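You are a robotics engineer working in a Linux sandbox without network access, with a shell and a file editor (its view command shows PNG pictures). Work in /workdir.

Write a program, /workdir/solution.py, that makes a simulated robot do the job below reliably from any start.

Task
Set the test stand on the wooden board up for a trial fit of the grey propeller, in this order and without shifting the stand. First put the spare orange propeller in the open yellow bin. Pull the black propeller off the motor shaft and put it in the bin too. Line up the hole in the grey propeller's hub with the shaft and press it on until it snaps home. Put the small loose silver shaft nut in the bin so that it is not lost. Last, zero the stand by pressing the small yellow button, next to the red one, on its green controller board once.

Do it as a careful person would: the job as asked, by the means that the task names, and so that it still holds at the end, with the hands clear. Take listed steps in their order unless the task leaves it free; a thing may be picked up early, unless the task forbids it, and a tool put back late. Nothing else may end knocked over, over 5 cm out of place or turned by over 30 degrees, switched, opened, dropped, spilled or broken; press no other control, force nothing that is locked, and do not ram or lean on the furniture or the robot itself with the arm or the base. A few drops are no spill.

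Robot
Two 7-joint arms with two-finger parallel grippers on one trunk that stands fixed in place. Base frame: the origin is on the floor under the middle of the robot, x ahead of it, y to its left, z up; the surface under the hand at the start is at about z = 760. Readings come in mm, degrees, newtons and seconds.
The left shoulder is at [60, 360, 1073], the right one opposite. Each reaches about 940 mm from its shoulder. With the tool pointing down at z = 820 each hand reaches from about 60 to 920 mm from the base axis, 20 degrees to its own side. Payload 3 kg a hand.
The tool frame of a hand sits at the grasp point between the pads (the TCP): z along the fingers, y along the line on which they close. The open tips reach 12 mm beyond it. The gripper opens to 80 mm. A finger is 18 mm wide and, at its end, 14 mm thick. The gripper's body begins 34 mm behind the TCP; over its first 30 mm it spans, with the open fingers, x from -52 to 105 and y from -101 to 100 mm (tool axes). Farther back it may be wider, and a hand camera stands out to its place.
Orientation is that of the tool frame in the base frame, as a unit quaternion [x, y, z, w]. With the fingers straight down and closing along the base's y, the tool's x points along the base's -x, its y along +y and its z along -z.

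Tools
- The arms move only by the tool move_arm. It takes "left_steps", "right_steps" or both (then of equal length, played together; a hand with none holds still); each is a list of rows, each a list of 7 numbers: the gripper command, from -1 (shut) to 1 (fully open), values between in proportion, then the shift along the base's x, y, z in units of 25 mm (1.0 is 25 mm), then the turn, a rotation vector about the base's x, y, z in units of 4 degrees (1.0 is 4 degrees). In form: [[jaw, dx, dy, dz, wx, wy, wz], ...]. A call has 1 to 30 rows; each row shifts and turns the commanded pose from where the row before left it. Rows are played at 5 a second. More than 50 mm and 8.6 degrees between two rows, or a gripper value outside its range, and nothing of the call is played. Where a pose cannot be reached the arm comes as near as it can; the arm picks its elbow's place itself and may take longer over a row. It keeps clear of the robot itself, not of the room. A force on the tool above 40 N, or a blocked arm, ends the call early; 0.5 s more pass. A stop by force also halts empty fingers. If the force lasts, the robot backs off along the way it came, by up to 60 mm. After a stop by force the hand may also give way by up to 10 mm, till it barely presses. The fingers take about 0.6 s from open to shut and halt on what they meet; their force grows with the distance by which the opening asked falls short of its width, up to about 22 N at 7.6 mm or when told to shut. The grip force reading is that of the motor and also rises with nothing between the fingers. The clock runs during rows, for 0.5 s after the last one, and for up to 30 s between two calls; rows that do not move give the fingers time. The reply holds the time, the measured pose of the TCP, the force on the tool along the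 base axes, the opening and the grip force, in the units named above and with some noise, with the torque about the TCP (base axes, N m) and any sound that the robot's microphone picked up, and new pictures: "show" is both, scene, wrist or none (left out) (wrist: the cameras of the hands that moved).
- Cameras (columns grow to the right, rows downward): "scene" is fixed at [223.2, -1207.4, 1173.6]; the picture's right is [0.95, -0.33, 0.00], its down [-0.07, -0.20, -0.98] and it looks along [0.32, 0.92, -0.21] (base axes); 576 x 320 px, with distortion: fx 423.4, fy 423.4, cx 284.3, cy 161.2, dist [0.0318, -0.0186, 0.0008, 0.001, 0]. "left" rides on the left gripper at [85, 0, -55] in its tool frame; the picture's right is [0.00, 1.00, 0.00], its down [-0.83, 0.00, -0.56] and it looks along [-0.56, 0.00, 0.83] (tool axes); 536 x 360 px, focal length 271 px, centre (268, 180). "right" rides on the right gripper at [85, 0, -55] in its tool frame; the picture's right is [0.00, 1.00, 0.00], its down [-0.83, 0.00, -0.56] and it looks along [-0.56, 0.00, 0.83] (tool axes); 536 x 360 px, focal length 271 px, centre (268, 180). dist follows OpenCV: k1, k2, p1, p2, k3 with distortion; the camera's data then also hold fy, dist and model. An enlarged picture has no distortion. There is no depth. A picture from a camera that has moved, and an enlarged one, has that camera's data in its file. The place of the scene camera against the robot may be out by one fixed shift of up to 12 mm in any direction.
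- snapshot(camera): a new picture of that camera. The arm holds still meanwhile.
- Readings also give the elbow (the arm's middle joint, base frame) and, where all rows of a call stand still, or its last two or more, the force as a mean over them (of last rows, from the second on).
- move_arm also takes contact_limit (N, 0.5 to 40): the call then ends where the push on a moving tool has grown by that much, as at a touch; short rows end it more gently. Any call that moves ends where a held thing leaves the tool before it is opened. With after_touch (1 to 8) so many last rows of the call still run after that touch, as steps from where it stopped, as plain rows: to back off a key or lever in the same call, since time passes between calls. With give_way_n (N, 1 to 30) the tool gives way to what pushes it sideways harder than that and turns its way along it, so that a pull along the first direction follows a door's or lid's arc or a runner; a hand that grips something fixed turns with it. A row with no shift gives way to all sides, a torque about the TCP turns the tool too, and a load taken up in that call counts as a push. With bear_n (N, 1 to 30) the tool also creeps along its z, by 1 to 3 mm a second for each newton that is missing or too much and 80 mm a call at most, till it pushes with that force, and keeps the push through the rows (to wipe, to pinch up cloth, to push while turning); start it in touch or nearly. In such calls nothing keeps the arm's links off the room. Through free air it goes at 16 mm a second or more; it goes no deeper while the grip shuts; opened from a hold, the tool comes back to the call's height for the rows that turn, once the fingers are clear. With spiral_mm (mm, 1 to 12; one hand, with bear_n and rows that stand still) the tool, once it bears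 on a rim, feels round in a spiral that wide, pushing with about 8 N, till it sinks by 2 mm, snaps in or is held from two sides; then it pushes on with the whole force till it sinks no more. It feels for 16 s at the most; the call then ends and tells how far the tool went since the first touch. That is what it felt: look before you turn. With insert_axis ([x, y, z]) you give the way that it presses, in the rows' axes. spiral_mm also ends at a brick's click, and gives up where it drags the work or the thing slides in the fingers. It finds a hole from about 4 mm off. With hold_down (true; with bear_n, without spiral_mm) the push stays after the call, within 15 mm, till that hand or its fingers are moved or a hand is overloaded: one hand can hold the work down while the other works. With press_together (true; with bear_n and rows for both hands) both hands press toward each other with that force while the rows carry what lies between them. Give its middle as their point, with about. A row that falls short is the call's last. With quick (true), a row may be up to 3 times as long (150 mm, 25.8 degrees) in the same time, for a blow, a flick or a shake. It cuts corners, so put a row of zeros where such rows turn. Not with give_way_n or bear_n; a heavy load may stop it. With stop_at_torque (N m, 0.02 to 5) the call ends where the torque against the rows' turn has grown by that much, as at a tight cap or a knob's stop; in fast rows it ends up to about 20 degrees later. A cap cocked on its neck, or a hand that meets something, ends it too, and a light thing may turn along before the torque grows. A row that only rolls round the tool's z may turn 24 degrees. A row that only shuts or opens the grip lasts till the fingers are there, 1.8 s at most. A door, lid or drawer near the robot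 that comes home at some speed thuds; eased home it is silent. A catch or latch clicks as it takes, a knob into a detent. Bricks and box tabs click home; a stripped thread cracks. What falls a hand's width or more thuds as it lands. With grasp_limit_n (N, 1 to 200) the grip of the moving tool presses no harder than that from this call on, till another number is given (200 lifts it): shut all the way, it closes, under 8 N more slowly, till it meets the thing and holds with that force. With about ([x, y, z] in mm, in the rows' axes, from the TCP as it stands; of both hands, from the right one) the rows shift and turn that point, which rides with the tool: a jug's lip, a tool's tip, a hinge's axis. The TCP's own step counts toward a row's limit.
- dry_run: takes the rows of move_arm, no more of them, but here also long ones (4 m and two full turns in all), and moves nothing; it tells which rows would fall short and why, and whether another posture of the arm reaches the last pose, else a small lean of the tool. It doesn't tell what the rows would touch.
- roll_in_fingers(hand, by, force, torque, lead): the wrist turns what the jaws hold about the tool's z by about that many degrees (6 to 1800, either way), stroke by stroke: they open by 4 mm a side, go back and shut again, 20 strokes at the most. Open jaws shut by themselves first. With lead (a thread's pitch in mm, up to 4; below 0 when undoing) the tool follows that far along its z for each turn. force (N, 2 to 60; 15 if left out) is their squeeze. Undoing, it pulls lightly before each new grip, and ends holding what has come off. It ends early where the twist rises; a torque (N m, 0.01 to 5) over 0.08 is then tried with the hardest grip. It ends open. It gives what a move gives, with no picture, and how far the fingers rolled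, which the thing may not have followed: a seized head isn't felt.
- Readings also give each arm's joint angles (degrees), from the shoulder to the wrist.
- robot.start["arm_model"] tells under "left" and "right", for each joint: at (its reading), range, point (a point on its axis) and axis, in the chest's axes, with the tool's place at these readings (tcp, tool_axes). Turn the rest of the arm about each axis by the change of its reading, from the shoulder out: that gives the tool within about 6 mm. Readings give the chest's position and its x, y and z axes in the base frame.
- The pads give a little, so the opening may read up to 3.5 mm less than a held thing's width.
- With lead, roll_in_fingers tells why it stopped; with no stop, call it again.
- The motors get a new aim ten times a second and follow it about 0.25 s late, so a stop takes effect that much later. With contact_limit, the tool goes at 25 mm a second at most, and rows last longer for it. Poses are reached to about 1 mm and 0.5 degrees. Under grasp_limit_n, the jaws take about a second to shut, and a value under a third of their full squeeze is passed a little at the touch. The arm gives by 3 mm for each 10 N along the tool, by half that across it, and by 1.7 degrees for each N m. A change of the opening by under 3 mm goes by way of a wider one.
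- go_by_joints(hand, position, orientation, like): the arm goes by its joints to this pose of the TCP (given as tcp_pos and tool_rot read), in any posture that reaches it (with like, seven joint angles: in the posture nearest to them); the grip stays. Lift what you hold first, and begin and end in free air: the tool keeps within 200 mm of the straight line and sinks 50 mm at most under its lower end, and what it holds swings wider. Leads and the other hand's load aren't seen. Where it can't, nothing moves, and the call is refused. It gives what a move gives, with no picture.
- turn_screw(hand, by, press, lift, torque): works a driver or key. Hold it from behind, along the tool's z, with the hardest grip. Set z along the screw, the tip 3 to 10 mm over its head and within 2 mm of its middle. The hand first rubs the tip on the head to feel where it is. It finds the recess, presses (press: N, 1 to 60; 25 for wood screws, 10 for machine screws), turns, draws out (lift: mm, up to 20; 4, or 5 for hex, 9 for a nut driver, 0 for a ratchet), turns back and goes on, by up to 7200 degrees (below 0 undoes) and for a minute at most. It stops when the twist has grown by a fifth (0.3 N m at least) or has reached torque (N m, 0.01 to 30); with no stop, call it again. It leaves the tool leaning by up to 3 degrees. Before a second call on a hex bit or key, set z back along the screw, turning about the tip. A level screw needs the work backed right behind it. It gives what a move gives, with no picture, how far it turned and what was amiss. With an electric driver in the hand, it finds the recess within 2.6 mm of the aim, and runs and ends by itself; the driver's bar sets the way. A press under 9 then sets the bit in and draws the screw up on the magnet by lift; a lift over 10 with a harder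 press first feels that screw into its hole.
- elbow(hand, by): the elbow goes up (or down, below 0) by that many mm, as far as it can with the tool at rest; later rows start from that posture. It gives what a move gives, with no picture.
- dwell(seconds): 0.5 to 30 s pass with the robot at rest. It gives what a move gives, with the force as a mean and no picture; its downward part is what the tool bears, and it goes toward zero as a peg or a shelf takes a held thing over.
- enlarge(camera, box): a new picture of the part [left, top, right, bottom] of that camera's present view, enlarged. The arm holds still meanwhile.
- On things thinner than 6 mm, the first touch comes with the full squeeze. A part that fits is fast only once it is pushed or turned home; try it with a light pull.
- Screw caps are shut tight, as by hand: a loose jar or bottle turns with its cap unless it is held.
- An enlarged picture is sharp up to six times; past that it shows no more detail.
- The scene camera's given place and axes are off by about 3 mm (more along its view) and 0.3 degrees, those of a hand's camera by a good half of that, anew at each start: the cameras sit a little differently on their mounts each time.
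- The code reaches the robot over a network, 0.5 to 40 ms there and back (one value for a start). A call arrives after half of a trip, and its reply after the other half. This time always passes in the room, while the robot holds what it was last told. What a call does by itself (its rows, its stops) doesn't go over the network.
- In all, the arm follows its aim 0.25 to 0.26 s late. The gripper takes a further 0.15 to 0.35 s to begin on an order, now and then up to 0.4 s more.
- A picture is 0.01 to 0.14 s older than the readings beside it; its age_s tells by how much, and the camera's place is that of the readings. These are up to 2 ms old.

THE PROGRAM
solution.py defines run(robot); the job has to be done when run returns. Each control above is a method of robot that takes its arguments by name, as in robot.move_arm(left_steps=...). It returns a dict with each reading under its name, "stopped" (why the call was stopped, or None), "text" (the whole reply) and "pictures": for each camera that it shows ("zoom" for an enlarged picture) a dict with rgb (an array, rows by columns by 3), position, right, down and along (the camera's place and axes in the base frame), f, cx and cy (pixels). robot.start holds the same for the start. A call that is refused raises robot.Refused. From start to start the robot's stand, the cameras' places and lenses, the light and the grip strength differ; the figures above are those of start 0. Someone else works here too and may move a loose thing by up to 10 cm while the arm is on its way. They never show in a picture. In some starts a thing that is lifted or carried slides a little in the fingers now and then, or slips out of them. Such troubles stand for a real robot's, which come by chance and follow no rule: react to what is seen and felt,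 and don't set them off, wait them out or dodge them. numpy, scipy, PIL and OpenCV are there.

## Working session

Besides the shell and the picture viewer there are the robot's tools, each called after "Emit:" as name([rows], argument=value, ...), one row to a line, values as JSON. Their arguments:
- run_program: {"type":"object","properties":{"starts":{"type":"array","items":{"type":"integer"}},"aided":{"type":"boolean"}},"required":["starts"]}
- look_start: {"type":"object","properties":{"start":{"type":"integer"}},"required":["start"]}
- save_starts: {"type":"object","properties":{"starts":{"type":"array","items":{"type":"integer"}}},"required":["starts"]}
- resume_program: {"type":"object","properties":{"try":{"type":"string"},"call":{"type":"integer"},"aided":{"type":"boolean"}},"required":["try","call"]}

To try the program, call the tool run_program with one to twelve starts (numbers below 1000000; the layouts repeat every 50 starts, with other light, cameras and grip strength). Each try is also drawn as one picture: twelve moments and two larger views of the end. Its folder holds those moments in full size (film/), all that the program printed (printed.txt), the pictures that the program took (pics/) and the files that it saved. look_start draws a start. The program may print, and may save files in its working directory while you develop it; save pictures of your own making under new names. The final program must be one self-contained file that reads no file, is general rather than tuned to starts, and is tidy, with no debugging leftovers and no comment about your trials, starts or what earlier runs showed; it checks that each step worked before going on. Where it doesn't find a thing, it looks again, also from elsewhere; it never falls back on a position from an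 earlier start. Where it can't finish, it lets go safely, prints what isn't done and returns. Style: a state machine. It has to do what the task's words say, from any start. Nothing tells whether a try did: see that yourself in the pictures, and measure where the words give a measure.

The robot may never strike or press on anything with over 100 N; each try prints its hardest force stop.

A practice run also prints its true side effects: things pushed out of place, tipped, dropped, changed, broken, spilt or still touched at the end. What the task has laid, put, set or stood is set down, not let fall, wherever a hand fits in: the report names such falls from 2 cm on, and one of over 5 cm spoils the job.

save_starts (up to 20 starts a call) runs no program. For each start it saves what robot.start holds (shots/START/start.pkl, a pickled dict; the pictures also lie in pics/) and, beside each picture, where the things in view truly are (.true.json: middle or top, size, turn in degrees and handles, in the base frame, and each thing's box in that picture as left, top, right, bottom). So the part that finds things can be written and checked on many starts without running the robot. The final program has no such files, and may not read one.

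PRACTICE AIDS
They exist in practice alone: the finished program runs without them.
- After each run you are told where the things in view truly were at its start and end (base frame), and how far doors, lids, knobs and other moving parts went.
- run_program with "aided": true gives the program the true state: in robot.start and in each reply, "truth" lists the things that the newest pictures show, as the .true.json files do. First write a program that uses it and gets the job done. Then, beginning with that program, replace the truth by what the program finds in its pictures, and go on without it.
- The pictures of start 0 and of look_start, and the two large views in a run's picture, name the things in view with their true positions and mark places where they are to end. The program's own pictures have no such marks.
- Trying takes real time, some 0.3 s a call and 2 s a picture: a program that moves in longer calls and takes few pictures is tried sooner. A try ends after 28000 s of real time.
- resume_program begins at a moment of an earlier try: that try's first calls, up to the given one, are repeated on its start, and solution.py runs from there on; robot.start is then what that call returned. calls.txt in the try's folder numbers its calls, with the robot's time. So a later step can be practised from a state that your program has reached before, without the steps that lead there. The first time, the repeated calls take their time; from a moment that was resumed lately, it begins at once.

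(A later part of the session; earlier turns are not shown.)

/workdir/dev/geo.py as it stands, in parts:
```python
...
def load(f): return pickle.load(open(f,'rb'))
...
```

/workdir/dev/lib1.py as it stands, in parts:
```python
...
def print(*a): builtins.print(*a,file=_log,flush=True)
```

Emit:
run_program(starts=[36,37,38,39,40,41,42,43], aided=true)

```text
start 36: the program ran to its end; ended at 306 s after 183 calls; force stops 0; side effects: none; picture: runs/045_start36/film.png
truly, at the start (base frame, mm): orange propeller middle [500.0, -220.0, 765.0], turned -90.0 degrees; parts bin middle [500.0, 230.0, 822.0], turned -90.0 degrees; motor bell middle [777.0, -63.0, 874.0], turned to 0.0 degrees (shut 0.0, open 360.0); black propeller middle [761.0, -47.0, 874.0], turned -134.0 degrees; spinner nut middle [593.0, -120.0, 765.0], turned -90.0 degrees; pliers middle [735.0, 267.0, 768.0], turned -8.0 degrees; marker pen middle [410.0, -400.0, 769.0], turned -90.0 degrees; 4 mm hex key middle [680.0, -415.0, 762.0], turned -70.0 degrees
truly, at the end (base frame, mm): orange propeller middle [518.0, 223.0, 769.0], turned 42.0 degrees; parts bin middle [499.0, 229.0, 822.0], turned -90.0 degrees; motor bell middle [777.0, -63.0, 874.0], turned to 1.9 degrees (shut 0.0, open 360.0); black propeller middle [492.0, 234.0, 769.0], turned 157.0 degrees; spinner nut middle [498.0, 291.0, 769.0], turned 179.0 degrees; zero button middle [863.0, -181.0, 785.0], slid to -0.0 (shut 0.0, open 1.0); marker pen middle [410.0, -400.0, 769.0], turned -90.0 degrees; 4 mm hex key middle [680.0, -415.0, 762.0], turned -70.0 degrees; small battery middle [735.0, -530.0, 778.0], turned 178.0 degrees; cell key middle [719.0, -662.0, 783.0], slid to -0.0 (shut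 0.0, open 2.0); solder reel middle [705.0, 685.0, 779.0], turned -90.0 degrees; cell checker middle [732.0, -660.0, 773.0], turned -82.0 degrees; plug adapter middle [731.0, 397.0, 764.0], turned -75.0 degrees
truly, parts that move: motor bell turns from 0 (shut) to 360 (open) degrees: 0 at the start, -0.1 to 1.9 on the way, 1.9 at the end; cell key slides from 0 (shut) to 2 (open) mm: -0 at the start, -0 to -0 on the way, -0 at the end; zero button slides from 0 (shut) to 1 (open) mm: -0 at the start, -0 to -0 on the way, -0 at the end; record button slides from 0 (shut) to 1 (open) mm: -0 at the start, -0 to -0 on the way, -0 at the end
All steps are done.

start 37: the program ran to its end; ended at 310 s after 194 calls; force stops 0; side effects: none; picture: runs/045_start37/film.png
truly, at the start (base frame, mm): orange propeller middle [500.0, -220.0, 765.0], turned -90.0 degrees; parts bin middle [500.0, 230.0, 822.0], turned -90.0 degrees; motor bell middle [777.0, -63.0, 874.0], turned to 0.0 degrees (shut 0.0, open 360.0); black propeller middle [761.0, -47.0, 874.0], turned -134.0 degrees; spinner nut middle [593.0, -120.0, 765.0], turned -90.0 degrees; pliers middle [735.0, 267.0, 768.0], turned -8.0 degrees; plug adapter middle [731.0, 396.0, 764.0], turned -75.0 degrees; grey propeller middle [530.0, 0.0, 765.0], turned 0.0 degrees
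truly, at the end (base frame, mm): orange propeller middle [522.0, 226.0, 769.0], turned 27.0 degrees; parts bin middle [500.0, 229.0, 822.0], turned -90.0 degrees; motor bell middle [777.0, -63.0, 874.0], turned to -3.7 degrees (shut 0.0, open 360.0); black propeller middle [489.0, 233.0, 769.0], turned 164.0 degrees; spinner nut middle [498.0, 289.0, 769.0], turned 179.0 degrees; zero button middle [860.0, -183.0, 785.0], slid to -0.0 (shut 0.0, open 1.0); marker pen middle [410.0, -400.0, 769.0], turned -90.0 degrees; 4 mm hex key middle [680.0, -415.0, 762.0], turned -70.0 degrees; small battery middle [735.0, -530.0, 778.0], turned 178.0 degrees; cell key middle [719.0, -662.0, 783.0], slid to -0.0 (shut 0.0, open 2.0); solder reel middle [705.0, 685.0, 779.0], turned -90.0 degrees; cell checker middle [732.0, -661.0, 773.0], turned -82.0 degrees; plug adapter middle [731.0, 396.0, 764.0], turned -75.0 degrees
truly, parts that move: motor bell turns from 0 (shut) to 360 (open) degrees: 0 at the start, -3.7 to 0 on the way, -3.7 at the end; cell key slides from 0 (shut) to 2 (open) mm: -0 at the start, -0 to -0 on the way, -0 at the end; zero button slides from 0 (shut) to 1 (open) mm: -0 at the start, -0 to -0 on the way, -0 at the end; record button slides from 0 (shut) to 1 (open) mm: -0 at the start, -0 to -0 on the way, -0 at the end
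All steps are done.

start 38: the program ran to its end; ended at 335 s after 197 calls; force stops 0; side effects: none; picture: runs/045_start38/film.png
truly, at the start (base frame, mm): orange propeller middle [500.0, -220.0, 765.0], turned -90.0 degrees; parts bin middle [500.0, 230.0, 822.0], turned -90.0 degrees; motor bell middle [777.0, -63.0, 874.0], turned to 0.0 degrees (shut 0.0, open 360.0); black propeller middle [761.0, -47.0, 874.0], turned -134.0 degrees; spinner nut middle [593.0, -120.0, 765.0], turned -90.0 degrees; marker pen middle [410.0, -400.0, 769.0], turned -90.0 degrees; grey propeller middle [530.0, 0.0, 765.0], turned 0.0 degrees; pliers middle [735.0, 267.0, 768.0], turned -8.0 degrees
truly, at the end (base frame, mm): orange propeller middle [524.0, 226.0, 769.0], turned 29.0 degrees; parts bin middle [500.0, 228.0, 822.0], turned -90.0 degrees; motor bell middle [777.0, -63.0, 874.0], turned to 7.0 degrees (shut 0.0, open 360.0); black propeller middle [489.0, 245.0, 772.0], turned -174.0 degrees; spinner nut middle [503.0, 290.0, 769.0], turned 141.0 degrees; zero button middle [860.0, -183.0, 785.0], slid to -0.0 (shut 0.0, open 1.0); marker pen middle [410.0, -400.0, 769.0], turned -90.0 degrees; 4 mm hex key middle [680.0, -415.0, 762.0], turned -70.0 degrees; small battery middle [735.0, -530.0, 778.0], turned 178.0 degrees; cell key middle [719.0, -662.0, 783.0], slid to -0.0 (shut 0.0, open 2.0); solder reel middle [705.0, 685.0, 779.0], turned -90.0 degrees; cell checker middle [732.0, -660.0, 773.0], turned -82.0 degrees; plug adapter middle [731.0, 397.0, 764.0], turned -75.0 degrees
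truly, parts that move: motor bell turns from 0 (shut) to 360 (open) degrees: 0 at the start, -0.1 to 7 on the way, 7 at the end; cell key slides from 0 (shut) to 2 (open) mm: -0 at the start, -0 to -0 on the way, -0 at the end; zero button slides from 0 (shut) to 1 (open) mm: -0 at the start, -0 to -0 on the way, -0 at the end; record button slides from 0 (shut) to 1 (open) mm: -0 at the start, -0 to -0 on the way, -0 at the end
All steps are done.

start 39: the program ran to its end; ended at 303 s after 178 calls; force stops 0; side effects: none; picture: runs/045_start39/film.png
truly, at the start (base frame, mm): orange propeller middle [550.0, -220.0, 765.0], turned -90.0 degrees; parts bin middle [550.0, 230.0, 822.0], turned -90.0 degrees; motor bell middle [827.0, -63.0, 874.0], turned to 0.0 degrees (shut 0.0, open 360.0); black propeller middle [811.0, -47.0, 874.0], turned -134.0 degrees; spinner nut middle [643.0, -120.0, 765.0], turned -90.0 degrees; grey propeller middle [580.0, 0.0, 765.0], turned 0.0 degrees
truly, at the end (base frame, mm): orange propeller middle [572.0, 220.0, 769.0], turned 36.0 degrees; parts bin middle [550.0, 230.0, 822.0], turned -90.0 degrees; motor bell middle [827.0, -63.0, 874.0], turned to 20.1 degrees (shut 0.0, open 360.0); black propeller middle [545.0, 234.0, 769.0], turned 155.0 degrees; spinner nut middle [549.0, 292.0, 769.0], turned 179.0 degrees; zero button middle [910.0, -182.0, 785.0], slid to -0.0 (shut 0.0, open 1.0); marker pen middle [460.0, -400.0, 769.0], turned -90.0 degrees; 4 mm hex key middle [730.0, -415.0, 762.0], turned -70.0 degrees; small battery middle [785.0, -530.0, 778.0], turned 178.0 degrees; solder reel middle [755.0, 685.0, 779.0], turned -90.0 degrees; cell key middle [769.0, -662.0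, 783.0], slid to -0.0 (shut 0.0, open 2.0)
truly, parts that move: motor bell turns from 0 (shut) to 360 (open) degrees: 0 at the start, -0.6 to 20.1 on the way, 20.1 at the end; cell key slides from 0 (shut) to 2 (open) mm: -0 at the start, -0 to -0 on the way, -0 at the end; zero button slides from 0 (shut) to 1 (open) mm: -0 at the start, -0 to -0 on the way, -0 at the end; record button slides from 0 (shut) to 1 (open) mm: -0 at the start, -0 to -0 on the way, -0 at the end
All steps are done.

start 40: the program ran to its end; ended at 308 s after 187 calls; force stops 0; side effects: none; picture: runs/045_start40/film.png
truly, at the start (base frame, mm): orange propeller middle [550.0, -220.0, 765.0], turned -90.0 degrees; parts bin middle [550.0, 230.0, 822.0], turned -90.0 degrees; motor bell middle [827.0, -63.0, 874.0], turned to 0.0 degrees (shut 0.0, open 360.0); black propeller middle [811.0, -47.0, 874.0], turned -134.0 degrees; spinner nut middle [643.0, -120.0, 765.0], turned -90.0 degrees; 4 mm hex key middle [730.0, -415.0, 762.0], turned -70.0 degrees; grey propeller middle [580.0, 0.0, 765.0], turned 0.0 degrees; marker pen middle [460.0, -400.0, 769.0], turned -90.0 degrees; pliers middle [785.0, 267.0, 768.0], turned -8.0 degrees; big battery middle [830.0, -180.0, 781.0], turned 148.0 degrees; logger's USB plug middle [857.0, -399.0, 764.0], turned 96.0 degrees; small battery middle [785.0, -530.0, 778.0], turned 178.0 degrees; balance wire middle [918.0, -217.0, 780.0]; balance wire middle [918.0, -218.0, 778.0]
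truly, at the end (base frame, mm): orange propeller middle [576.0, 220.0, 769.0], turned 39.0 degrees; parts bin middle [549.0, 230.0, 822.0], turned -90.0 degrees; motor bell middle [827.0, -63.0, 874.0], turned to 26.1 degrees (shut 0.0, open 360.0); black propeller middle [543.0, 241.0, 769.0], turned 156.0 degrees; spinner nut middle [549.0, 292.0, 769.0], turned -179.0 degrees; zero button middle [911.0, -183.0, 785.0], slid to -0.0 (shut 0.0, open 1.0); marker pen middle [460.0, -400.0, 769.0], turned -90.0 degrees; 4 mm hex key middle [730.0, -415.0, 762.0], turned -70.0 degrees; small battery middle [785.0, -530.0, 778.0], turned 178.0 degrees; cell key middle [769.0, -662.0, 783.0], slid to -0.0 (shut 0.0, open 2.0)
truly, parts that move: motor bell turns from 0 (shut) to 360 (open) degrees: 0 at the start, -1.1 to 26.1 on the way, 26.1 at the end; cell key slides from 0 (shut) to 2 (open) mm: -0 at the start, -0 to -0 on the way, -0 at the end; zero button slides from 0 (shut) to 1 (open) mm: -0 at the start, -0 to -0 on the way, -0 at the end; record button slides from 0 (shut) to 1 (open) mm: -0 at the start, -0 to -0 on the way, -0 at the end
All steps are done.

start 41: the program ran to its end; ended at 293 s after 180 calls; force stops 0; side effects: none; picture: runs/045_start41/film.png
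truly, at the start (base frame, mm): orange propeller middle [500.0, -220.0, 765.0], turned -90.0 degrees; parts bin middle [500.0, 230.0, 822.0], turned -90.0 degrees; motor bell middle [777.0, -63.0, 874.0], turned to 0.0 degrees (shut 0.0, open 360.0); black propeller middle [761.0, -47.0, 874.0], turned -134.0 degrees; spinner nut middle [593.0, -120.0, 765.0], turned -90.0 degrees; marker pen middle [410.0, -400.0, 769.0], turned -90.0 degrees; grey propeller middle [530.0, 0.0, 765.0], turned 0.0 degrees; 4 mm hex key middle [680.0, -415.0, 762.0], turned -70.0 degrees
truly, at the end (base frame, mm): orange propeller middle [517.0, 227.0, 769.0], turned 27.0 degrees; parts bin middle [500.0, 230.0, 822.0], turned -90.0 degrees; motor bell middle [777.0, -63.0, 874.0], turned to -1.3 degrees (shut 0.0, open 360.0); black propeller middle [486.0, 246.0, 772.0], turned -142.0 degrees; spinner nut middle [502.0, 292.0, 769.0], turned 133.0 degrees; zero button middle [860.0, -183.0, 785.0], slid to -0.0 (shut 0.0, open 1.0); marker pen middle [410.0, -400.0, 769.0], turned -90.0 degrees; 4 mm hex key middle [680.0, -415.0, 762.0], turned -70.0 degrees; small battery middle [735.0, -530.0, 778.0], turned 178.0 degrees; cell key middle [719.0, -662.0, 783.0], slid to -0.0 (shut 0.0, open 2.0); solder reel middle [705.0, 685.0, 779.0], turned -90.0 degrees; cell checker middle [732.0, -661.0, 773.0], turned -82.0 degrees; plug adapter middle [731.0, 396.0, 764.0], turned -75.0 degrees
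truly, parts that move: motor bell turns from 0 (shut) to 360 (open) degrees: 0 at the start, -1.3 to 0 on the way, -1.3 at the end; cell key slides from 0 (shut) to 2 (open) mm: -0 at the start, -0 to -0 on the way, -0 at the end; zero button slides from 0 (shut) to 1 (open) mm: -0 at the start, -0 to -0 on the way, -0 at the end; record button slides from 0 (shut) to 1 (open) mm: -0 at the start, -0 to -0 on the way, -0 at the end
All steps are done.

start 42: the program ran to its end; ended at 305 s after 191 calls; force stops 1, the hardest at 40 N; side effects: orange propeller was let fall 4 cm into its place; picture: runs/045_start42/film.png
truly, at the start (base frame, mm): orange propeller middle [400.0, -220.0, 765.0], turned -90.0 degrees; parts bin middle [400.0, 230.0, 822.0], turned -90.0 degrees; motor bell middle [677.0, -63.0, 874.0], turned to 0.0 degrees (shut 0.0, open 360.0); black propeller middle [661.0, -47.0, 874.0], turned -134.0 degrees; spinner nut middle [493.0, -120.0, 765.0], turned -90.0 degrees; pliers middle [635.0, 267.0, 768.0], turned -8.0 degrees; motor wire middle [780.0, -22.0, 796.0]; motor wire middle [780.0, -18.0, 792.0]; sleeved power module middle [774.0, 12.0, 773.0], turned 161.0 degrees; motor wire middle [783.0, -26.0, 796.0]; plug adapter middle [631.0, 396.0, 764.0], turned -75.0 degrees; module plug middle [733.0, -31.0, 773.0], turned 106.0 degrees; module lead middle [757.0, -21.0, 774.0]; module lead middle [755.0, -23.0, 773.0]; taped harness middle [781.0, -40.0, 794.0]; silicone soldering mat middle [844.0, 260.0, 761.0], turned -93.0 degrees
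truly, at the end (base frame, mm): orange propeller middle [422.0, 221.0, 769.0], turned 32.0 degrees; parts bin middle [399.0, 229.0, 822.0], turned -90.0 degrees; motor bell middle [677.0, -63.0, 874.0], turned to 21.3 degrees (shut 0.0, open 360.0); black propeller middle [391.0, 231.0, 769.0], turned 161.0 degrees; spinner nut middle [399.0, 288.0, 769.0], turned 177.0 degrees; zero button middle [762.0, -183.0, 785.0], slid to -0.0 (shut 0.0, open 1.0); small battery middle [635.0, -530.0, 778.0], turned 178.0 degrees; 4 mm hex key middle [580.0, -415.0, 762.0], turned -70.0 degrees; cell key middle [619.0, -662.0, 783.0], slid to -0.0 (shut 0.0, open 2.0); solder reel middle [605.0, 685.0, 779.0], turned -90.0 degrees; marker pen middle [310.0, -400.0, 769.0], turned -90.0 degrees; cell checker middle [632.0, -661.0, 773.0], turned -82.0 degrees; plug adapter middle [631.0, 396.0, 764.0], turned -75.0 degrees; battery lead middle [728.0, -556.0, 774.0]; battery lead middle [729.0, -549.0, 774.0]; small battery's balance plug middle [746.0, -506.0, 769.0], turned -80.0 degrees
truly, parts that move: motor bell turns from 0 (shut) to 360 (open) degrees: 0 at the start, 0 to 21.3 on the way, 21.3 at the end; cell key slides from 0 (shut) to 2 (open) mm: -0 at the start, -0 to -0 on the way, -0 at the end; zero button slides from 0 (shut) to 1 (open) mm: -0 at the start, -0 to -0 on the way, -0 at the end; record button slides from 0 (shut) to 1 (open) mm: -0 at the start, -0 to -0 on the way, -0 at the end
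All steps are done.

start 43: the program ran to its end; ended at 298 s after 187 calls; force stops 0; side effects: orange propeller was let fall 4 cm into its place; picture: runs/045_start43/film.png
truly, at the start (base frame, mm): orange propeller middle [400.0, -220.0, 765.0], turned -90.0 degrees; parts bin middle [400.0, 230.0, 822.0], turned -90.0 degrees; motor bell middle [677.0, -63.0, 874.0], turned to 0.0 degrees (shut 0.0, open 360.0); black propeller middle [661.0, -47.0, 874.0], turned -134.0 degrees; spinner nut middle [493.0, -120.0, 765.0], turned -90.0 degrees; 4 mm hex key middle [580.0, -415.0, 762.0], turned -70.0 degrees; pliers middle [635.0, 267.0, 768.0], turned -8.0 degrees; logger's USB plug middle [707.0, -399.0, 764.0], turned 96.0 degrees; small battery middle [635.0, -530.0, 778.0], turned 178.0 degrees; big battery middle [680.0, -180.0, 781.0], turned 148.0 degrees; plug adapter middle [631.0, 397.0, 764.0], turned -75.0 degrees; battery lead middle [787.0, -245.0, 774.0]; small battery's balance plug middle [746.0, -506.0, 769.0], turned -80.0 degrees; battery lead middle [787.0, -238.0, 774.0]; battery lead middle [729.0, -549.0, 774.0]; battery lead middle [728.0, -556.0, 774.0]
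truly, at the end (base frame, mm): orange propeller middle [425.0, 218.0, 769.0], turned 35.0 degrees; parts bin middle [399.0, 230.0, 822.0], turned -90.0 degrees; motor bell middle [677.0, -63.0, 874.0], turned to -0.4 degrees (shut 0.0, open 360.0); black propeller middle [389.0, 234.0, 769.0], turned 159.0 degrees; spinner nut middle [396.0, 292.0, 769.0], turned -162.0 degrees; zero button middle [760.0, -183.0, 785.0], slid to -0.0 (shut 0.0, open 1.0); small battery middle [635.0, -530.0, 778.0], turned 178.0 degrees; 4 mm hex key middle [580.0, -415.0, 762.0], turned -70.0 degrees; cell key middle [619.0, -662.0, 783.0], slid to -0.0 (shut 0.0, open 2.0); solder reel middle [605.0, 685.0, 779.0], turned -90.0 degrees; marker pen middle [310.0, -400.0, 769.0], turned -90.0 degrees; cell checker middle [632.0, -660.0, 773.0], turned -82.0 degrees; plug adapter middle [631.0, 397.0, 764.0], turned -75.0 degrees; battery lead middle [728.0, -556.0, 774.0]; battery lead middle [729.0, -549.0, 774.0]; small battery's balance plug middle [746.0, -506.0, 769.0], turned -80.0 degrees
truly, parts that move: motor bell turns from 0 (shut) to 360 (open) degrees: 0 at the start, -0.4 to 0 on the way, -0.4 at the end; cell key slides from 0 (shut) to 2 (open) mm: -0 at the start, -0 to -0 on the way, -0 at the end; zero button slides from 0 (shut) to 1 (open) mm: -0 at the start, -0 to -0 on the way, -0 at the end; record button slides from 0 (shut) to 1 (open) mm: -0 at the start, -0 to -0 on the way, -0 at the end
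All steps are done.
```

```bash
cd /workdir; grep -n -B6 -A6 "force" runs/045_start42/log.txt | grep -v "^--" | cut -c1-260 | head -50; cat runs/045_start42/printed.txt
```

```text
23-close look Sighting(place=array([ 399.5, -219.9,  766. ]), along=array([0., 1., 0.]), score=np.float64(0.7867252083512499))
24-60 right 22 [ 402.9 -217.5  821.2] F [-0.3 -0.2  0.1] w 32.2 J [ 17  13  15 146 -42  52 -22]   
25-near Sighting(place=array([ 399.9, -220.3,  766. ]), along=array([0., 1., 0.]), score=np.float64(0.7646320731759664))
26-62 right 4 [ 397.7 -218.9  784.4] F [-0.5 -0.9 -0.6] w 32.2 J [ 18  19  14 145 -48  48 -16]   
27-63 right 2 [ 399.1 -217.8  784.8] F [-0.1  0.5  0.7] w 32.2 J [ 18  19  14 145 -48  49 -16]   
28-64 right 2 [ 400.  -218.3  784.7] F [ 0.2 -1.2  0.3] w 32.2 J [ 18  19  14 145 -48  49 -16]   
29:65 right 10 [ 398.8 -219.   774.6] F [-0.6 -0.4 -0.4] w 32.2 J [ 18  21  13 144 -49  48 -15]  stopped in row 7 (right hand): the force on the tool passed its limit at 40 N (the reading {'contact_limit': 3}
30-66 right 2 [ 400.3 -218.5  776. ] F [ 0.  -0.3 -0.2] w 32.2 J [ 18  20  13 144 -49  48 -15]   
31-68 right 4 [ 400.3 -218.5  776. ] F [-0.1 -0.1 -0.2] w 13.5 J [ 18  20  13 144 -49  48 -15]   {'grasp_limit_n': 200}
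32-   TRUE orange propeller picked (array([-5.1,  0.3,  9.9]), [400.0, -220.0, 765.0], -90.0, 0, [760.0, 770.0]) believed [-5.1  0.  10.5]
33-69 right 4 [ 400.1 -218.1  825.1] F [ 0.4 -0.2 -0.2] w 13.5 J [ 17  12  16 147 -43  52 -22]   
34->>>> hand_over
35-76 right 30 [ 379.5 -159.9  868.4] F [ 0.4 -0.5 -0.2] w 13.5 J [ 32   0 -16 161  94  50 -36]   
111-188 left 11 [469.4  -1.5 923.6] F [0.4 0.1 0.1] w 31.3 J [ 19  27  18 104  12  79  32]   
112-close look Sighting(place=array([429.1,  -1.6, 766. ]), along=array([1., 0., 0.]), score=np.float64(0.8093775932656605))
113-191 left 7 [430.6  -0.7 820. ] F [-0.7  0.  -0.1] w 31.3 J [ 21  34  17 112  13  64  30]   
114-near Sighting(place=array([429.2,  -1.2, 766. ]), along=array([1., 0., 0.]), score=np.float64(0.779872136391446))
115-193 left 4 [430.7  -1.3 783.9] F [-0.4 -0.7  0.3] w 31.3 J [ 22  38  17 110  12  62  29]   
116-194 left 2 [430.8  -1.2 784.1] F [-0.4  0.1 -1.2] w 31.3 J [ 22  38  17 110  12  62  29]   
117:196 left 10 [431.8  -1.8 775.1] F [ 0.1 -0.7 -0.4] w 31.3 J [ 22  39  16 110  12  61  29]  stopped in row 7 (left hand): the force on the tool changed by as much as was asked; the c {'contact_limit': 3}
118-197 left 2 [431.2  -1.1 775.6] F [ 0.6  0.9 -1.2] w 31.3 J [ 22  39  16 110  12  61  29]   
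119-198 left 4 [431.2  -1.2 775.6] F [0.  0.3 0.4] w 13.2 J [ 22  39  16 110  12  61  29]   {'grasp_limit_n': 200}
120-   TRUE grey propeller picked (array([-5.1,  1.2,  9.4]), [430.0, 0.0, 765.0], 0.0, 0, [760.0, 769.0]) believed [-4.8  0.  10.2]
121-200 left 4 [430.7  -2.3 827.1] F [ 0.1 -0.6  0.1] w 13.2 J [ 21  33  17 112  13  66  30]   
122->>>> fit_propeller
123-204 left 20 [632.4  42.3 889.1] F [-0.3  0.4  0. ] w 13.2 J [  -9   34   34  116  104   33 -101]   
142-parked right [ 460.3 -539.2 1079.6]
143-241 left 25 [ 494.  -119.5  805.6] F [0.1 0.6 0. ] w 30.2 J [ 30  40  19 104 -20  39  60]   
144-near Sighting(place=array([ 492.6, -120.8,  766. ]), along=array([-1.,  0.,  0.]), score=np.float64(0.6984624465442247)) Grip(hub=array([-0.,  0.,  8.]), lean=0)
145-242 left 3 [ 494.3 -121.   781.4] F [0.2 0.1 0.3] w 30.2 J [ 31  44  18 103 -20  37  61]   
146-243 left 2 [ 493.5 -120.3  781.8] F [ 0.7  0.  -0.8] w 30.2 J [ 31  43  18 103 -20  37  61]   
147-244 left 2 [ 492.2 -120.7  781.6] F [-0.5 -0.7 -0.8] w 30.2 J [ 31  43  18 103 -20  37  61]   
148:246 left 10 [ 491.9 -120.6  772.2] F [ 0.8 -0.9  0.2] w 30.2 J [ 31  44  17 103 -21  36  61]  stopped in row 7 (left hand): the force on the tool changed by as much as was asked; the c {'contact_limit': 3}
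149-247 left 2 [ 492.5 -119.9  773.5] F [-0.7  0.1 -0.2] w 30.2 J [ 31  44  17 103 -21  36  61]   
150-250 left 4 [ 492.5 -120.   773.6] F [-0.3  0.2  1.1] w 9.3 J [ 31  44  17 103 -21  36  61]   {'grasp_limit_n': 8}
151-251 left 4 [ 492.6 -120.   773.6] F [-0.6 -0.2 -0.5] w 9.5 J [ 31  44  17 103 -21  36  61]   {'grasp_limit_n': 200}
152-   TRUE spinner nut picked (array([-0.4,  1. ,  7.6]), [493.0, -119.0, 766.0], -90.0, 90, [760.0, 771.0]) believed [-0.  0.  8.]
153-253 left 4 [ 492.6 -119.2  823.1] F [0.2 0.4 0.5] w 9.5 J [ 30  38  19 105 -18  40  60]   
154->>>> put_nut
155-257 left 21 [397.2 275.8 977.3] F [-0.3  0.7  0.5] w 9.5 J [ 12 -17  15 152 -29  65 -45]   
156-bin misfit 0.040861402540033134 0.013252346769740474
157-264 left 39 [396.8 277.2 826.3] F [-0.4 -0.2  0.3] w 9.5 J [ 10   8  14 152 -48  48 -24]   {'contact_limit': 4}
158:266 left 39 [396.9 278.2 790. ] F [-1.1  0.7  0.3] w 9.5 J [ 10  15  13 150 -54  45 -18]  stopped in row 9 (left hand): the force on the tool changed by as much as was asked; the c {'contact_limit': 4}
159-   TRUE spinner nut down (array([1.3, 1.2, 8.2]), [398.0, 284.0, 784.0], 175.0, 55, [775.0, 792.0]) believed [-0.  0.  8.]
160-268 left 4 [396.8 278.  790. ] F [-0.5 -0.1 -0.6] w 20.1 J [ 10  15  13 150 -54  45 -18]   {'grasp_limit_n': 200}
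161-271 left 12 [396.7 277.7 938.8] F [ 0.8 -0.2 -0.5] w 20.1 J [ 12 -12  16 154 -32  60 -41]   
162->>>> check_nut
163-276 left 20 [ 436.7  227.7 1065.4] F [-0.9  0.   0.1] w 20.1 J [  4  -4  11 122   9  95  12]   
164-bin Sighting(place=array([396.8, 226.8, 760. ]), along=array([1., 0., 0.]), score=0.979493408203125)
All steps are done.
```

```bash
cd /workdir; for s in 36 40; do echo == $s; sed -n '/>>>> measure_shaft/,/>>>> hand_over/p;/>>>> fit_propeller/,/>>>> fetch_nut/p' runs/045_start$s/log.txt | cut -c1-230; done
```

```text
== 36
>>>> measure_shaft
121 left 19 [710.5  32.7 894.2] F [-0.2 -0.1  0.6] w 32.2 J [ 17  38   4 101 103  45 -86]   
shaft [-1.3 -1.3  0.7] [0.5 0.5 0.7]
>>>> pull_propeller
122 left 3 [729.2 -17.9 876.6] F [0.4 0.4 0.3] w 32.2 J [ 20  45   5  91 103  40 -84]   
shaft [ 0.3  0.3 -0.1]
124 left 4 [745.2 -31.8 875.9] F [-0.1 -0.6 -0.7] w 32.2 J [ 22  48   4  86 101  39 -81]   
125 left 5 [754.7 -42.4 876.4] F [-0.5 -0.6 -0.1] w 32.2 J [ 22  50   4  82 100  38 -79]   {'contact_limit': 4}
126 left 2 [754.6 -42.9 875.3] F [-0.2 -0.5 -0.1] w 32.2 J [ 22  50   4  82 100  38 -79]   {'contact_limit': 4}
128 left 4 [754.6 -42.8 875.4] F [0.4 0.4 0.4] w 13.4 J [ 22  50   4  82 100  38 -79]   {'grasp_limit_n': 200}
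131 left 11 [732.2 -22.3 878. ] F [-0.8  0.2  0.3] w 13.4 J [ 21  46   5  90 102  39 -84] heard: pop  
   TRUE black propeller pulled (array([-4. ,  1.1,  6.3]), [738.0, -27.0, 877.0], -134.0, 90, [800.0, 954.0]) believed [-3.4  0.   5.2]
132 left 3 [703.9   4.5 906.6] F [-0.4 -0.7 -0.3] w 13.4 J [ 20  37   4 101 104  41 -86]   
>>>> hand_over
>>>> fit_propeller
194 left 20 [730.2  41.1 885.5] F [ 0.6 -0.1 -0.1] w 13.1 J [-18  53  48  98  75  20 -85]   
flange [-0.  -0.  -0.4]
196 left 8 [729.3 -16.8 874.7] F [ 0.3 -0.7  0.3] w 13.1 J [-11  58  49  92  76  16 -85]   
face [0.1 0.2 0.5] 0.516127880179199 0.6400844783753583
held hub [-0.2  0.2  0. ] 0.75 0.516127880179199
   TRUE grey propeller before fit (array([-6.2,  0.6,  9.8]), [738.0, -25.0, 874.0], 47.0, 90, [792.0, 955.0]) believed [-5.7  0.2 10.7]
198 left 4 [738.6 -26.3 874.3] F [-0.6 -0.6  0. ] w 13.1 J [ -8  58  46  88  72  17 -80]   
199 left 2 [738.4 -26.  875.2] F [-0.3  0.3 -0.1] w 13.1 J [ -8  58  46  89  72  17 -80]   
216 left 5 [751.5 -38.3 875.9] F [-0.1  0.  -0.3] w 13.1 J [ -6  60  45  84  70  18 -76] heard: snap stopped in row 5 (left hand): it sank and bears again, or is held from two sides; the comm {'bear_n': 3, 'spiral_mm': 1.8, 'inser
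inserted -0.5537478212452048
218 left 4 [751.5 -38.3 875.9] F [ 0.3  0.7 -0.3] w 32.1 J [ -6  60  45  84  70  18 -76]   {'grasp_limit_n': 200}
219 left 6 [726.8 -15.6 876.2] F [ 0.4 -0.2 -1. ] w 32.1 J [-12  58  48  92  74  17 -83]   
>>>> check_fit
221 left 5 [716.5  25.8 900.6] F [-0.2  0.5  0.4] w 32.1 J [-18  51  50 100  76  19 -84]   
>>>> fetch_nut
== 40
>>>> measure_shaft
127 left 19 [761.   35.6 898.1] F [-0.2  0.3  0.5] w 32.3 J [ 18  44   1  90  98  46 -79]   
shaft [0.  0.  0.2] [0.5 0.5 0.7]
>>>> pull_propeller
128 left 3 [780.8 -16.4 874.6] F [ 0.8 -0.1 -0.7] w 32.3 J [ 22  53   0  79  98  42 -76]   
shaft [0.1 0.1 0.5]
130 left 4 [796.2 -31.9 874.7] F [-0.4  0.1 -0.2] w 32.3 J [ 24  57   0  72  96  41 -72]   
131 left 5 [806.4 -40.7 875.1] F [ 0.5 -0.1  0.2] w 32.3 J [ 24  59  -1  68  95  41 -70]   {'contact_limit': 4}
132 left 2 [806.7 -41.7 874.8] F [ 0.   0.3 -0.3] w 32.3 J [ 24  59  -1  67  95  40 -69]   {'contact_limit': 4}
134 left 4 [806.3 -42.1 875.1] F [-2.  -1.9  0.6] w 13.3 J [ 24  59  -1  67  95  41 -70]   {'grasp_limit_n': 200}
137 left 12 [784.2 -21.  874.8] F [ 0.  -0.1 -0.1] w 13.3 J [ 22  54   1  77  98  41 -76] heard: pop  
   TRUE black propeller pulled (array([-2.5, -0.2,  5.8]), [788.0, -26.0, 874.0], -134.0, 90, [796.0, 952.0]) believed [-3.4  0.   5.2]
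138 left 3 [755.4   6.6 905.1] F [ 0.2  0.  -0.1] w 13.3 J [ 20  44   1  89  99  42 -79]   
>>>> hand_over
>>>> fit_propeller
198 left 20 [783.4  42.3 886.2] F [-1.2 -0.3 -0.5] w 13.0 J [-15  60  47  87  58  22 -71]   
flange [-0.1 -0.1 -0. ]
200 left 8 [781.8 -16.4 876.1] F [ 0.5 -0.1  0.2] w 13.0 J [ -8  64  47  80  58  18 -69]   
face [ 0.9 -0.2  1.3] 0.5960022854659163 0.6180507718415469
held hub [ 0.3 -0.2  0. ] 1.25 0.5960022854659163
   TRUE grey propeller before fit (array([-4.4,  0.1, 11.6]), [789.0, -26.0, 874.0], 46.0, 90, [793.0, 955.0]) believed [-5.2 -0.2 10.9]
202 left 4 [791.5 -24.6 876.2] F [ 0.  -0.2 -0.1] w 13.0 J [ -5  65  44  76  55  20 -65]   
203 left 2 [791.6 -24.5 876.2] F [1.1 0.1 0.7] w 13.0 J [ -5  65  44  76  55  20 -65]   
204 left 2 [791.  -24.8 876.1] F [ 0.1 -0.3 -0.1] w 13.0 J [ -5  65  44  77  55  20 -65]   
215 left 5 [803.  -37.5 876.5] F [-1.1 -0.3  1.8] w 13.0 J [ -2  66  42  71  53  21 -62] heard: snap stopped in row 5 (left hand): it sank and bears again, or is held from two sides; the comm {'bear_n': 3, 'spiral_mm': 1.8, 'inser
inserted 0.10675715677084381
217 left 4 [803.  -37.5 876.5] F [-0.1  0.  -0.6] w 31.9 J [ -2  66  42  71  53  21 -62]   {'grasp_limit_n': 200}
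218 left 6 [778.  -13.9 876.5] F [ 1.2 -0.1 -0.2] w 31.9 J [ -9  63  47  82  57  18 -69]   
>>>> check_fit
220 left 5 [767.7  28.5 900.9] F [ 0.1 -0.2  0.9] w 31.9 J [-16  58  49  90  59  20 -70]   
>>>> fetch_nut
```

```bash
cd /workdir; ls runs/045_start40 runs/045_start40/film; ls runs/045_start40/pics | tail -30; grep -l "passed its limit at 40" runs/*/log.txt; grep -h "passed its limit" runs/045_start42/calls.txt | cut -c1-600; head -5 runs/045_start42/calls.txt | cut -c1-300
```

```text
runs/045_start40:
calls.txt
film
film.png
log.txt
pics
printed.txt
solution.py

runs/045_start40/film:
00_0s.png
01_20s.png
02_39s.png
03_66s.png
04_89s.png
05_106s.png
06_128s.png
07_156s.png
08_183s.png
09_229s.png
10_276s.png
11_308s.png
147_zoom.json
147_zoom.png
148_left.json
148_left.png
158_zoom.json
158_zoom.png
164_right.json
164_right.png
165_zoom.json
165_zoom.png
170_zoom.json
170_zoom.png
181_left.json
181_left.png
185_left.json
185_left.png
188_left.json
188_left.png
194_left.json
194_left.png
195_zoom.json
195_zoom.png
196_zoom.json
196_zoom.png
200_zoom.json
200_zoom.png
202_zoom.json
202_zoom.png
204_zoom.json
204_zoom.png
runs/019_start0/log.txt
runs/033_start10/log.txt
runs/037_start0/log.txt
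runs/037_start2/log.txt
runs/038_start0/log.txt
runs/040_start17/log.txt
runs/041_start22/log.txt
runs/045_start42/log.txt
1 1.3 s move_arm
2 3.4 s go_by_joints
3 4.2 s move_arm
4 5.9 s go_by_joints
5 5.9 s dry_run
```

View /workdir/runs/045_start40/film.png

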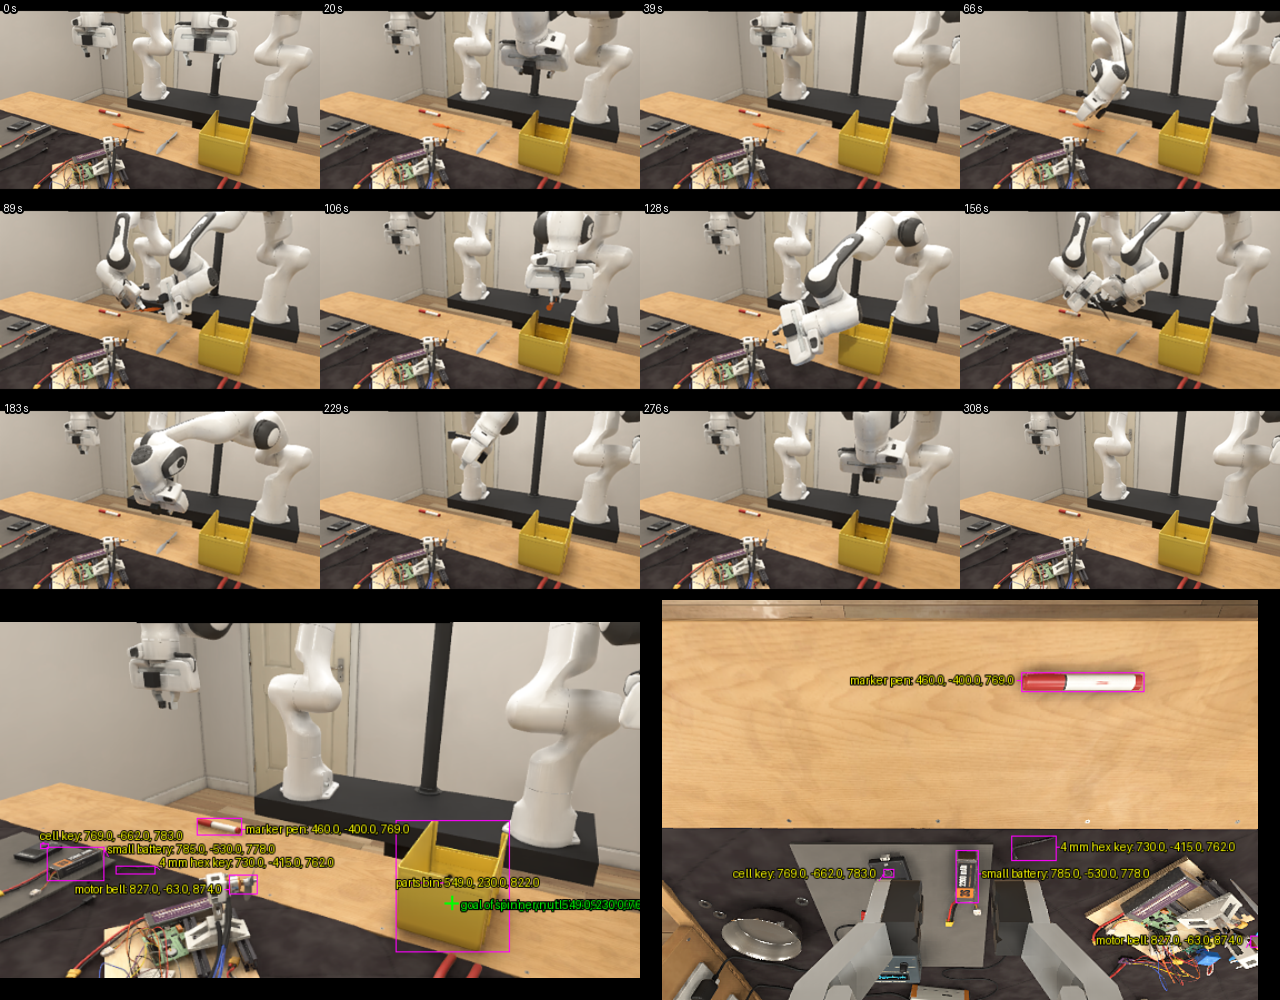

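```bash
cd /workdir; ls runs/045_start40/pics/*.png | sed 's/.*\///' | tr '\n' ' '; grep -h "passed its limit at 40" runs/{033_start10,037_start0,037_start2,038_start0,040_start17,041_start22}/log.txt | cut -c1-220; awk '$2>196 && $2<224' runs/045_start40/calls.txt
```

```text
000_left.png 000_right.png 000_scene.png 008_right.png 009_zoom.png 016_left.png 020_left.png 025_right.png 031_zoom.png 032_zoom.png 038_right.png 042_right.png 050_right.png 060_right.png 069_left.png 072_left.png 074_left.png 077_left.png 083_left.png 085_zoom.png 086_left.png 089_zoom.png 096_left.png 106_left.png 115_right.png 118_right.png 120_right.png 122_right.png 129_left.png 133_left.png 136_left.png 141_left.png 145_zoom.png 147_zoom.png 148_left.png 158_zoom.png 164_right.png 165_zoom.png 170_zoom.png 181_left.png 185_left.png 188_left.png 194_left.png 195_zoom.png 196_zoom.png 200_zoom.png 202_zoom.png 204_zoom.png 102 left 33 [559.2 201.7 897.4] F [-1.9  1.   5.9] w 6.6 J [  34   12  -16  132    6   36 -147]  stopped in row 30 (left hand): the force on the tool passed its limit at 40 N (the reading 
122 right 13 [555.9  -6.5 774. ] F [0.1 0.1 0.3] w 14.2 J [ 13  39  21 119  20  14 -80]  stopped in row 12 (right hand): the force on the tool passed its limit at 40 N (the readin {'bear_n': 4}
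332 left 13 [525.8 354.5 774.7] F [-0.6 -0.1  0.2] w 0.2 J [ -13   24   10  138   37   26 -133]  stopped in row 9 (left hand): the force on the tool passed its limit at 40 N (the readings {'bear_n': 4}
350 left 13 [524.7 364.2 774.4] F [-0.7 -0.1  2.3] w 0.2 J [ -18   25   14  138   36   25 -131]  stopped in row 11 (left hand): the force on the tool passed its limit at 40 N (the reading {'bear_n': 4}
368 left 13 [522.5 356.6 774.6] F [-0.2  0.8 -0.1] w 0.2 J [ -23   25   20  139   32   23 -127]  stopped in row 10 (left hand): the force on the tool passed its limit at 40 N (the reading {'bear_n': 4}
387 left 13 [525.3 365.8 774.5] F [-0.6 -0.5 -0.7] w 0.2 J [ -30   26   25  139   25   22 -123]  stopped in row 11 (left hand): the force on the tool passed its limit at 40 N (the reading {'bear_n': 4}
258 left 7 [516.7   5.7 781.7] F [-0.7 -0.4  0. ] w 0.0 J [ 22  34  15 120 -18  28  92]  stopped in row 2 (left hand): the force on the tool passed its limit at 40 N (the readings {'bear_n': 4}
189 left 42 [ 457.1 -141.6  775. ] F [0.4 0.1 0. ] w 1.3 J [ 80  44 -29 113 -47  13 106]  stopped in row 10 (left hand): the force on the tool passed its limit at 40 N (the reading {'contact_limit': 3}
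224 right 10 [527.  -84.2 772. ] F [-0.8 -0.4  1.5] w 29.8 J [ 15  32  14 126 -18  24  38]  stopped in row 7 (right hand): the force on the tool passed its limit at 40 N (the reading {'contact_limit': 3}
325 right 10 [ 483.4 -104.9  771.8] F [-0.6  0.1 -0.3] w 30.2 J [ 18  27  10 136 -15  18  11]  stopped in row 6 (right hand): the force on the tool passed its limit at 40 N (the reading {'contact_limit': 3}
119 left 2 [ 547.9 -188.4 1019.9] F [0.5 0.5 0.2] w 30.2 J [ 46  29   6  89 -23  51  60]  stopped in row 2 (right hand): the force on the tool passed its limit at 40 N (the reading 
118 198.1 s move_arm
119 198.1 s enlarge
120 200.2 s move_arm
121 200.2 s enlarge
122 200.9 s snapshot
123 202.2 s move_arm
124 203.1 s move_arm
125 204.0 s move_arm
126 215.3 s move_arm
127 216.8 s move_arm
128 218.5 s move_arm
129 220.0 s move_arm
130 220.0 s enlarge
131 221.6 s move_arm
```

```bash
cd /workdir; python - <<'E'
import cv2,numpy as np
P='runs/045_start40/pics/'
ims=[cv2.imread(P+n+'.png') for n in ('085_zoom','158_zoom','164_right','194_left')]
ims=[cv2.resize(i,(536,360)) for i in ims]
cv2.imwrite('dev/m.png',np.vstack([np.hstack(ims[:2]),np.hstack(ims[2:])]))
E
```

```text
(no output)
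```

View /workdir/dev/m.png

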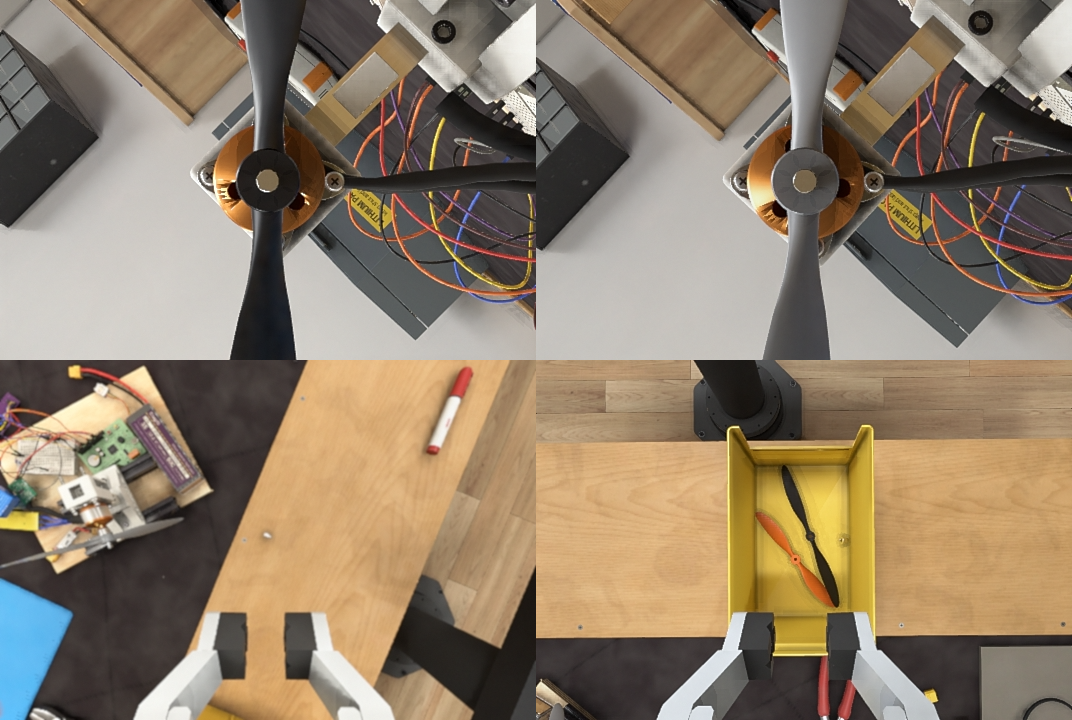

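```bash
cd /workdir; python - <<'E'
import cv2,numpy as np,glob
out=[]
for s in (39,40,42):
    P='runs/045_start%d/pics/'%s
    z=sorted(glob.glob(P+'*_zoom.png'))
    import json
    sel=[f for f in z if abs(json.load(open(f[:-4]+'.json'))['along'][2])<0.3] if 'along' in json.load(open(z[0][:-4]+'.json')) else z
    print(s,[f[-12:] for f in sel])
    out.append(np.hstack([cv2.resize(cv2.imread(f)[70:290,158:378],(260,260)) for f in (sel[0],sel[-3],sel[-1])]))
cv2.imwrite('dev/m.png',np.vstack(out))
E
```

```text
39 ['086_zoom.png', '090_zoom.png', '144_zoom.png', '146_zoom.png', '154_zoom.png']
40 ['085_zoom.png', '089_zoom.png', '145_zoom.png', '147_zoom.png', '158_zoom.png']
42 ['088_zoom.png', '092_zoom.png', '155_zoom.png', '157_zoom.png', '165_zoom.png']
```

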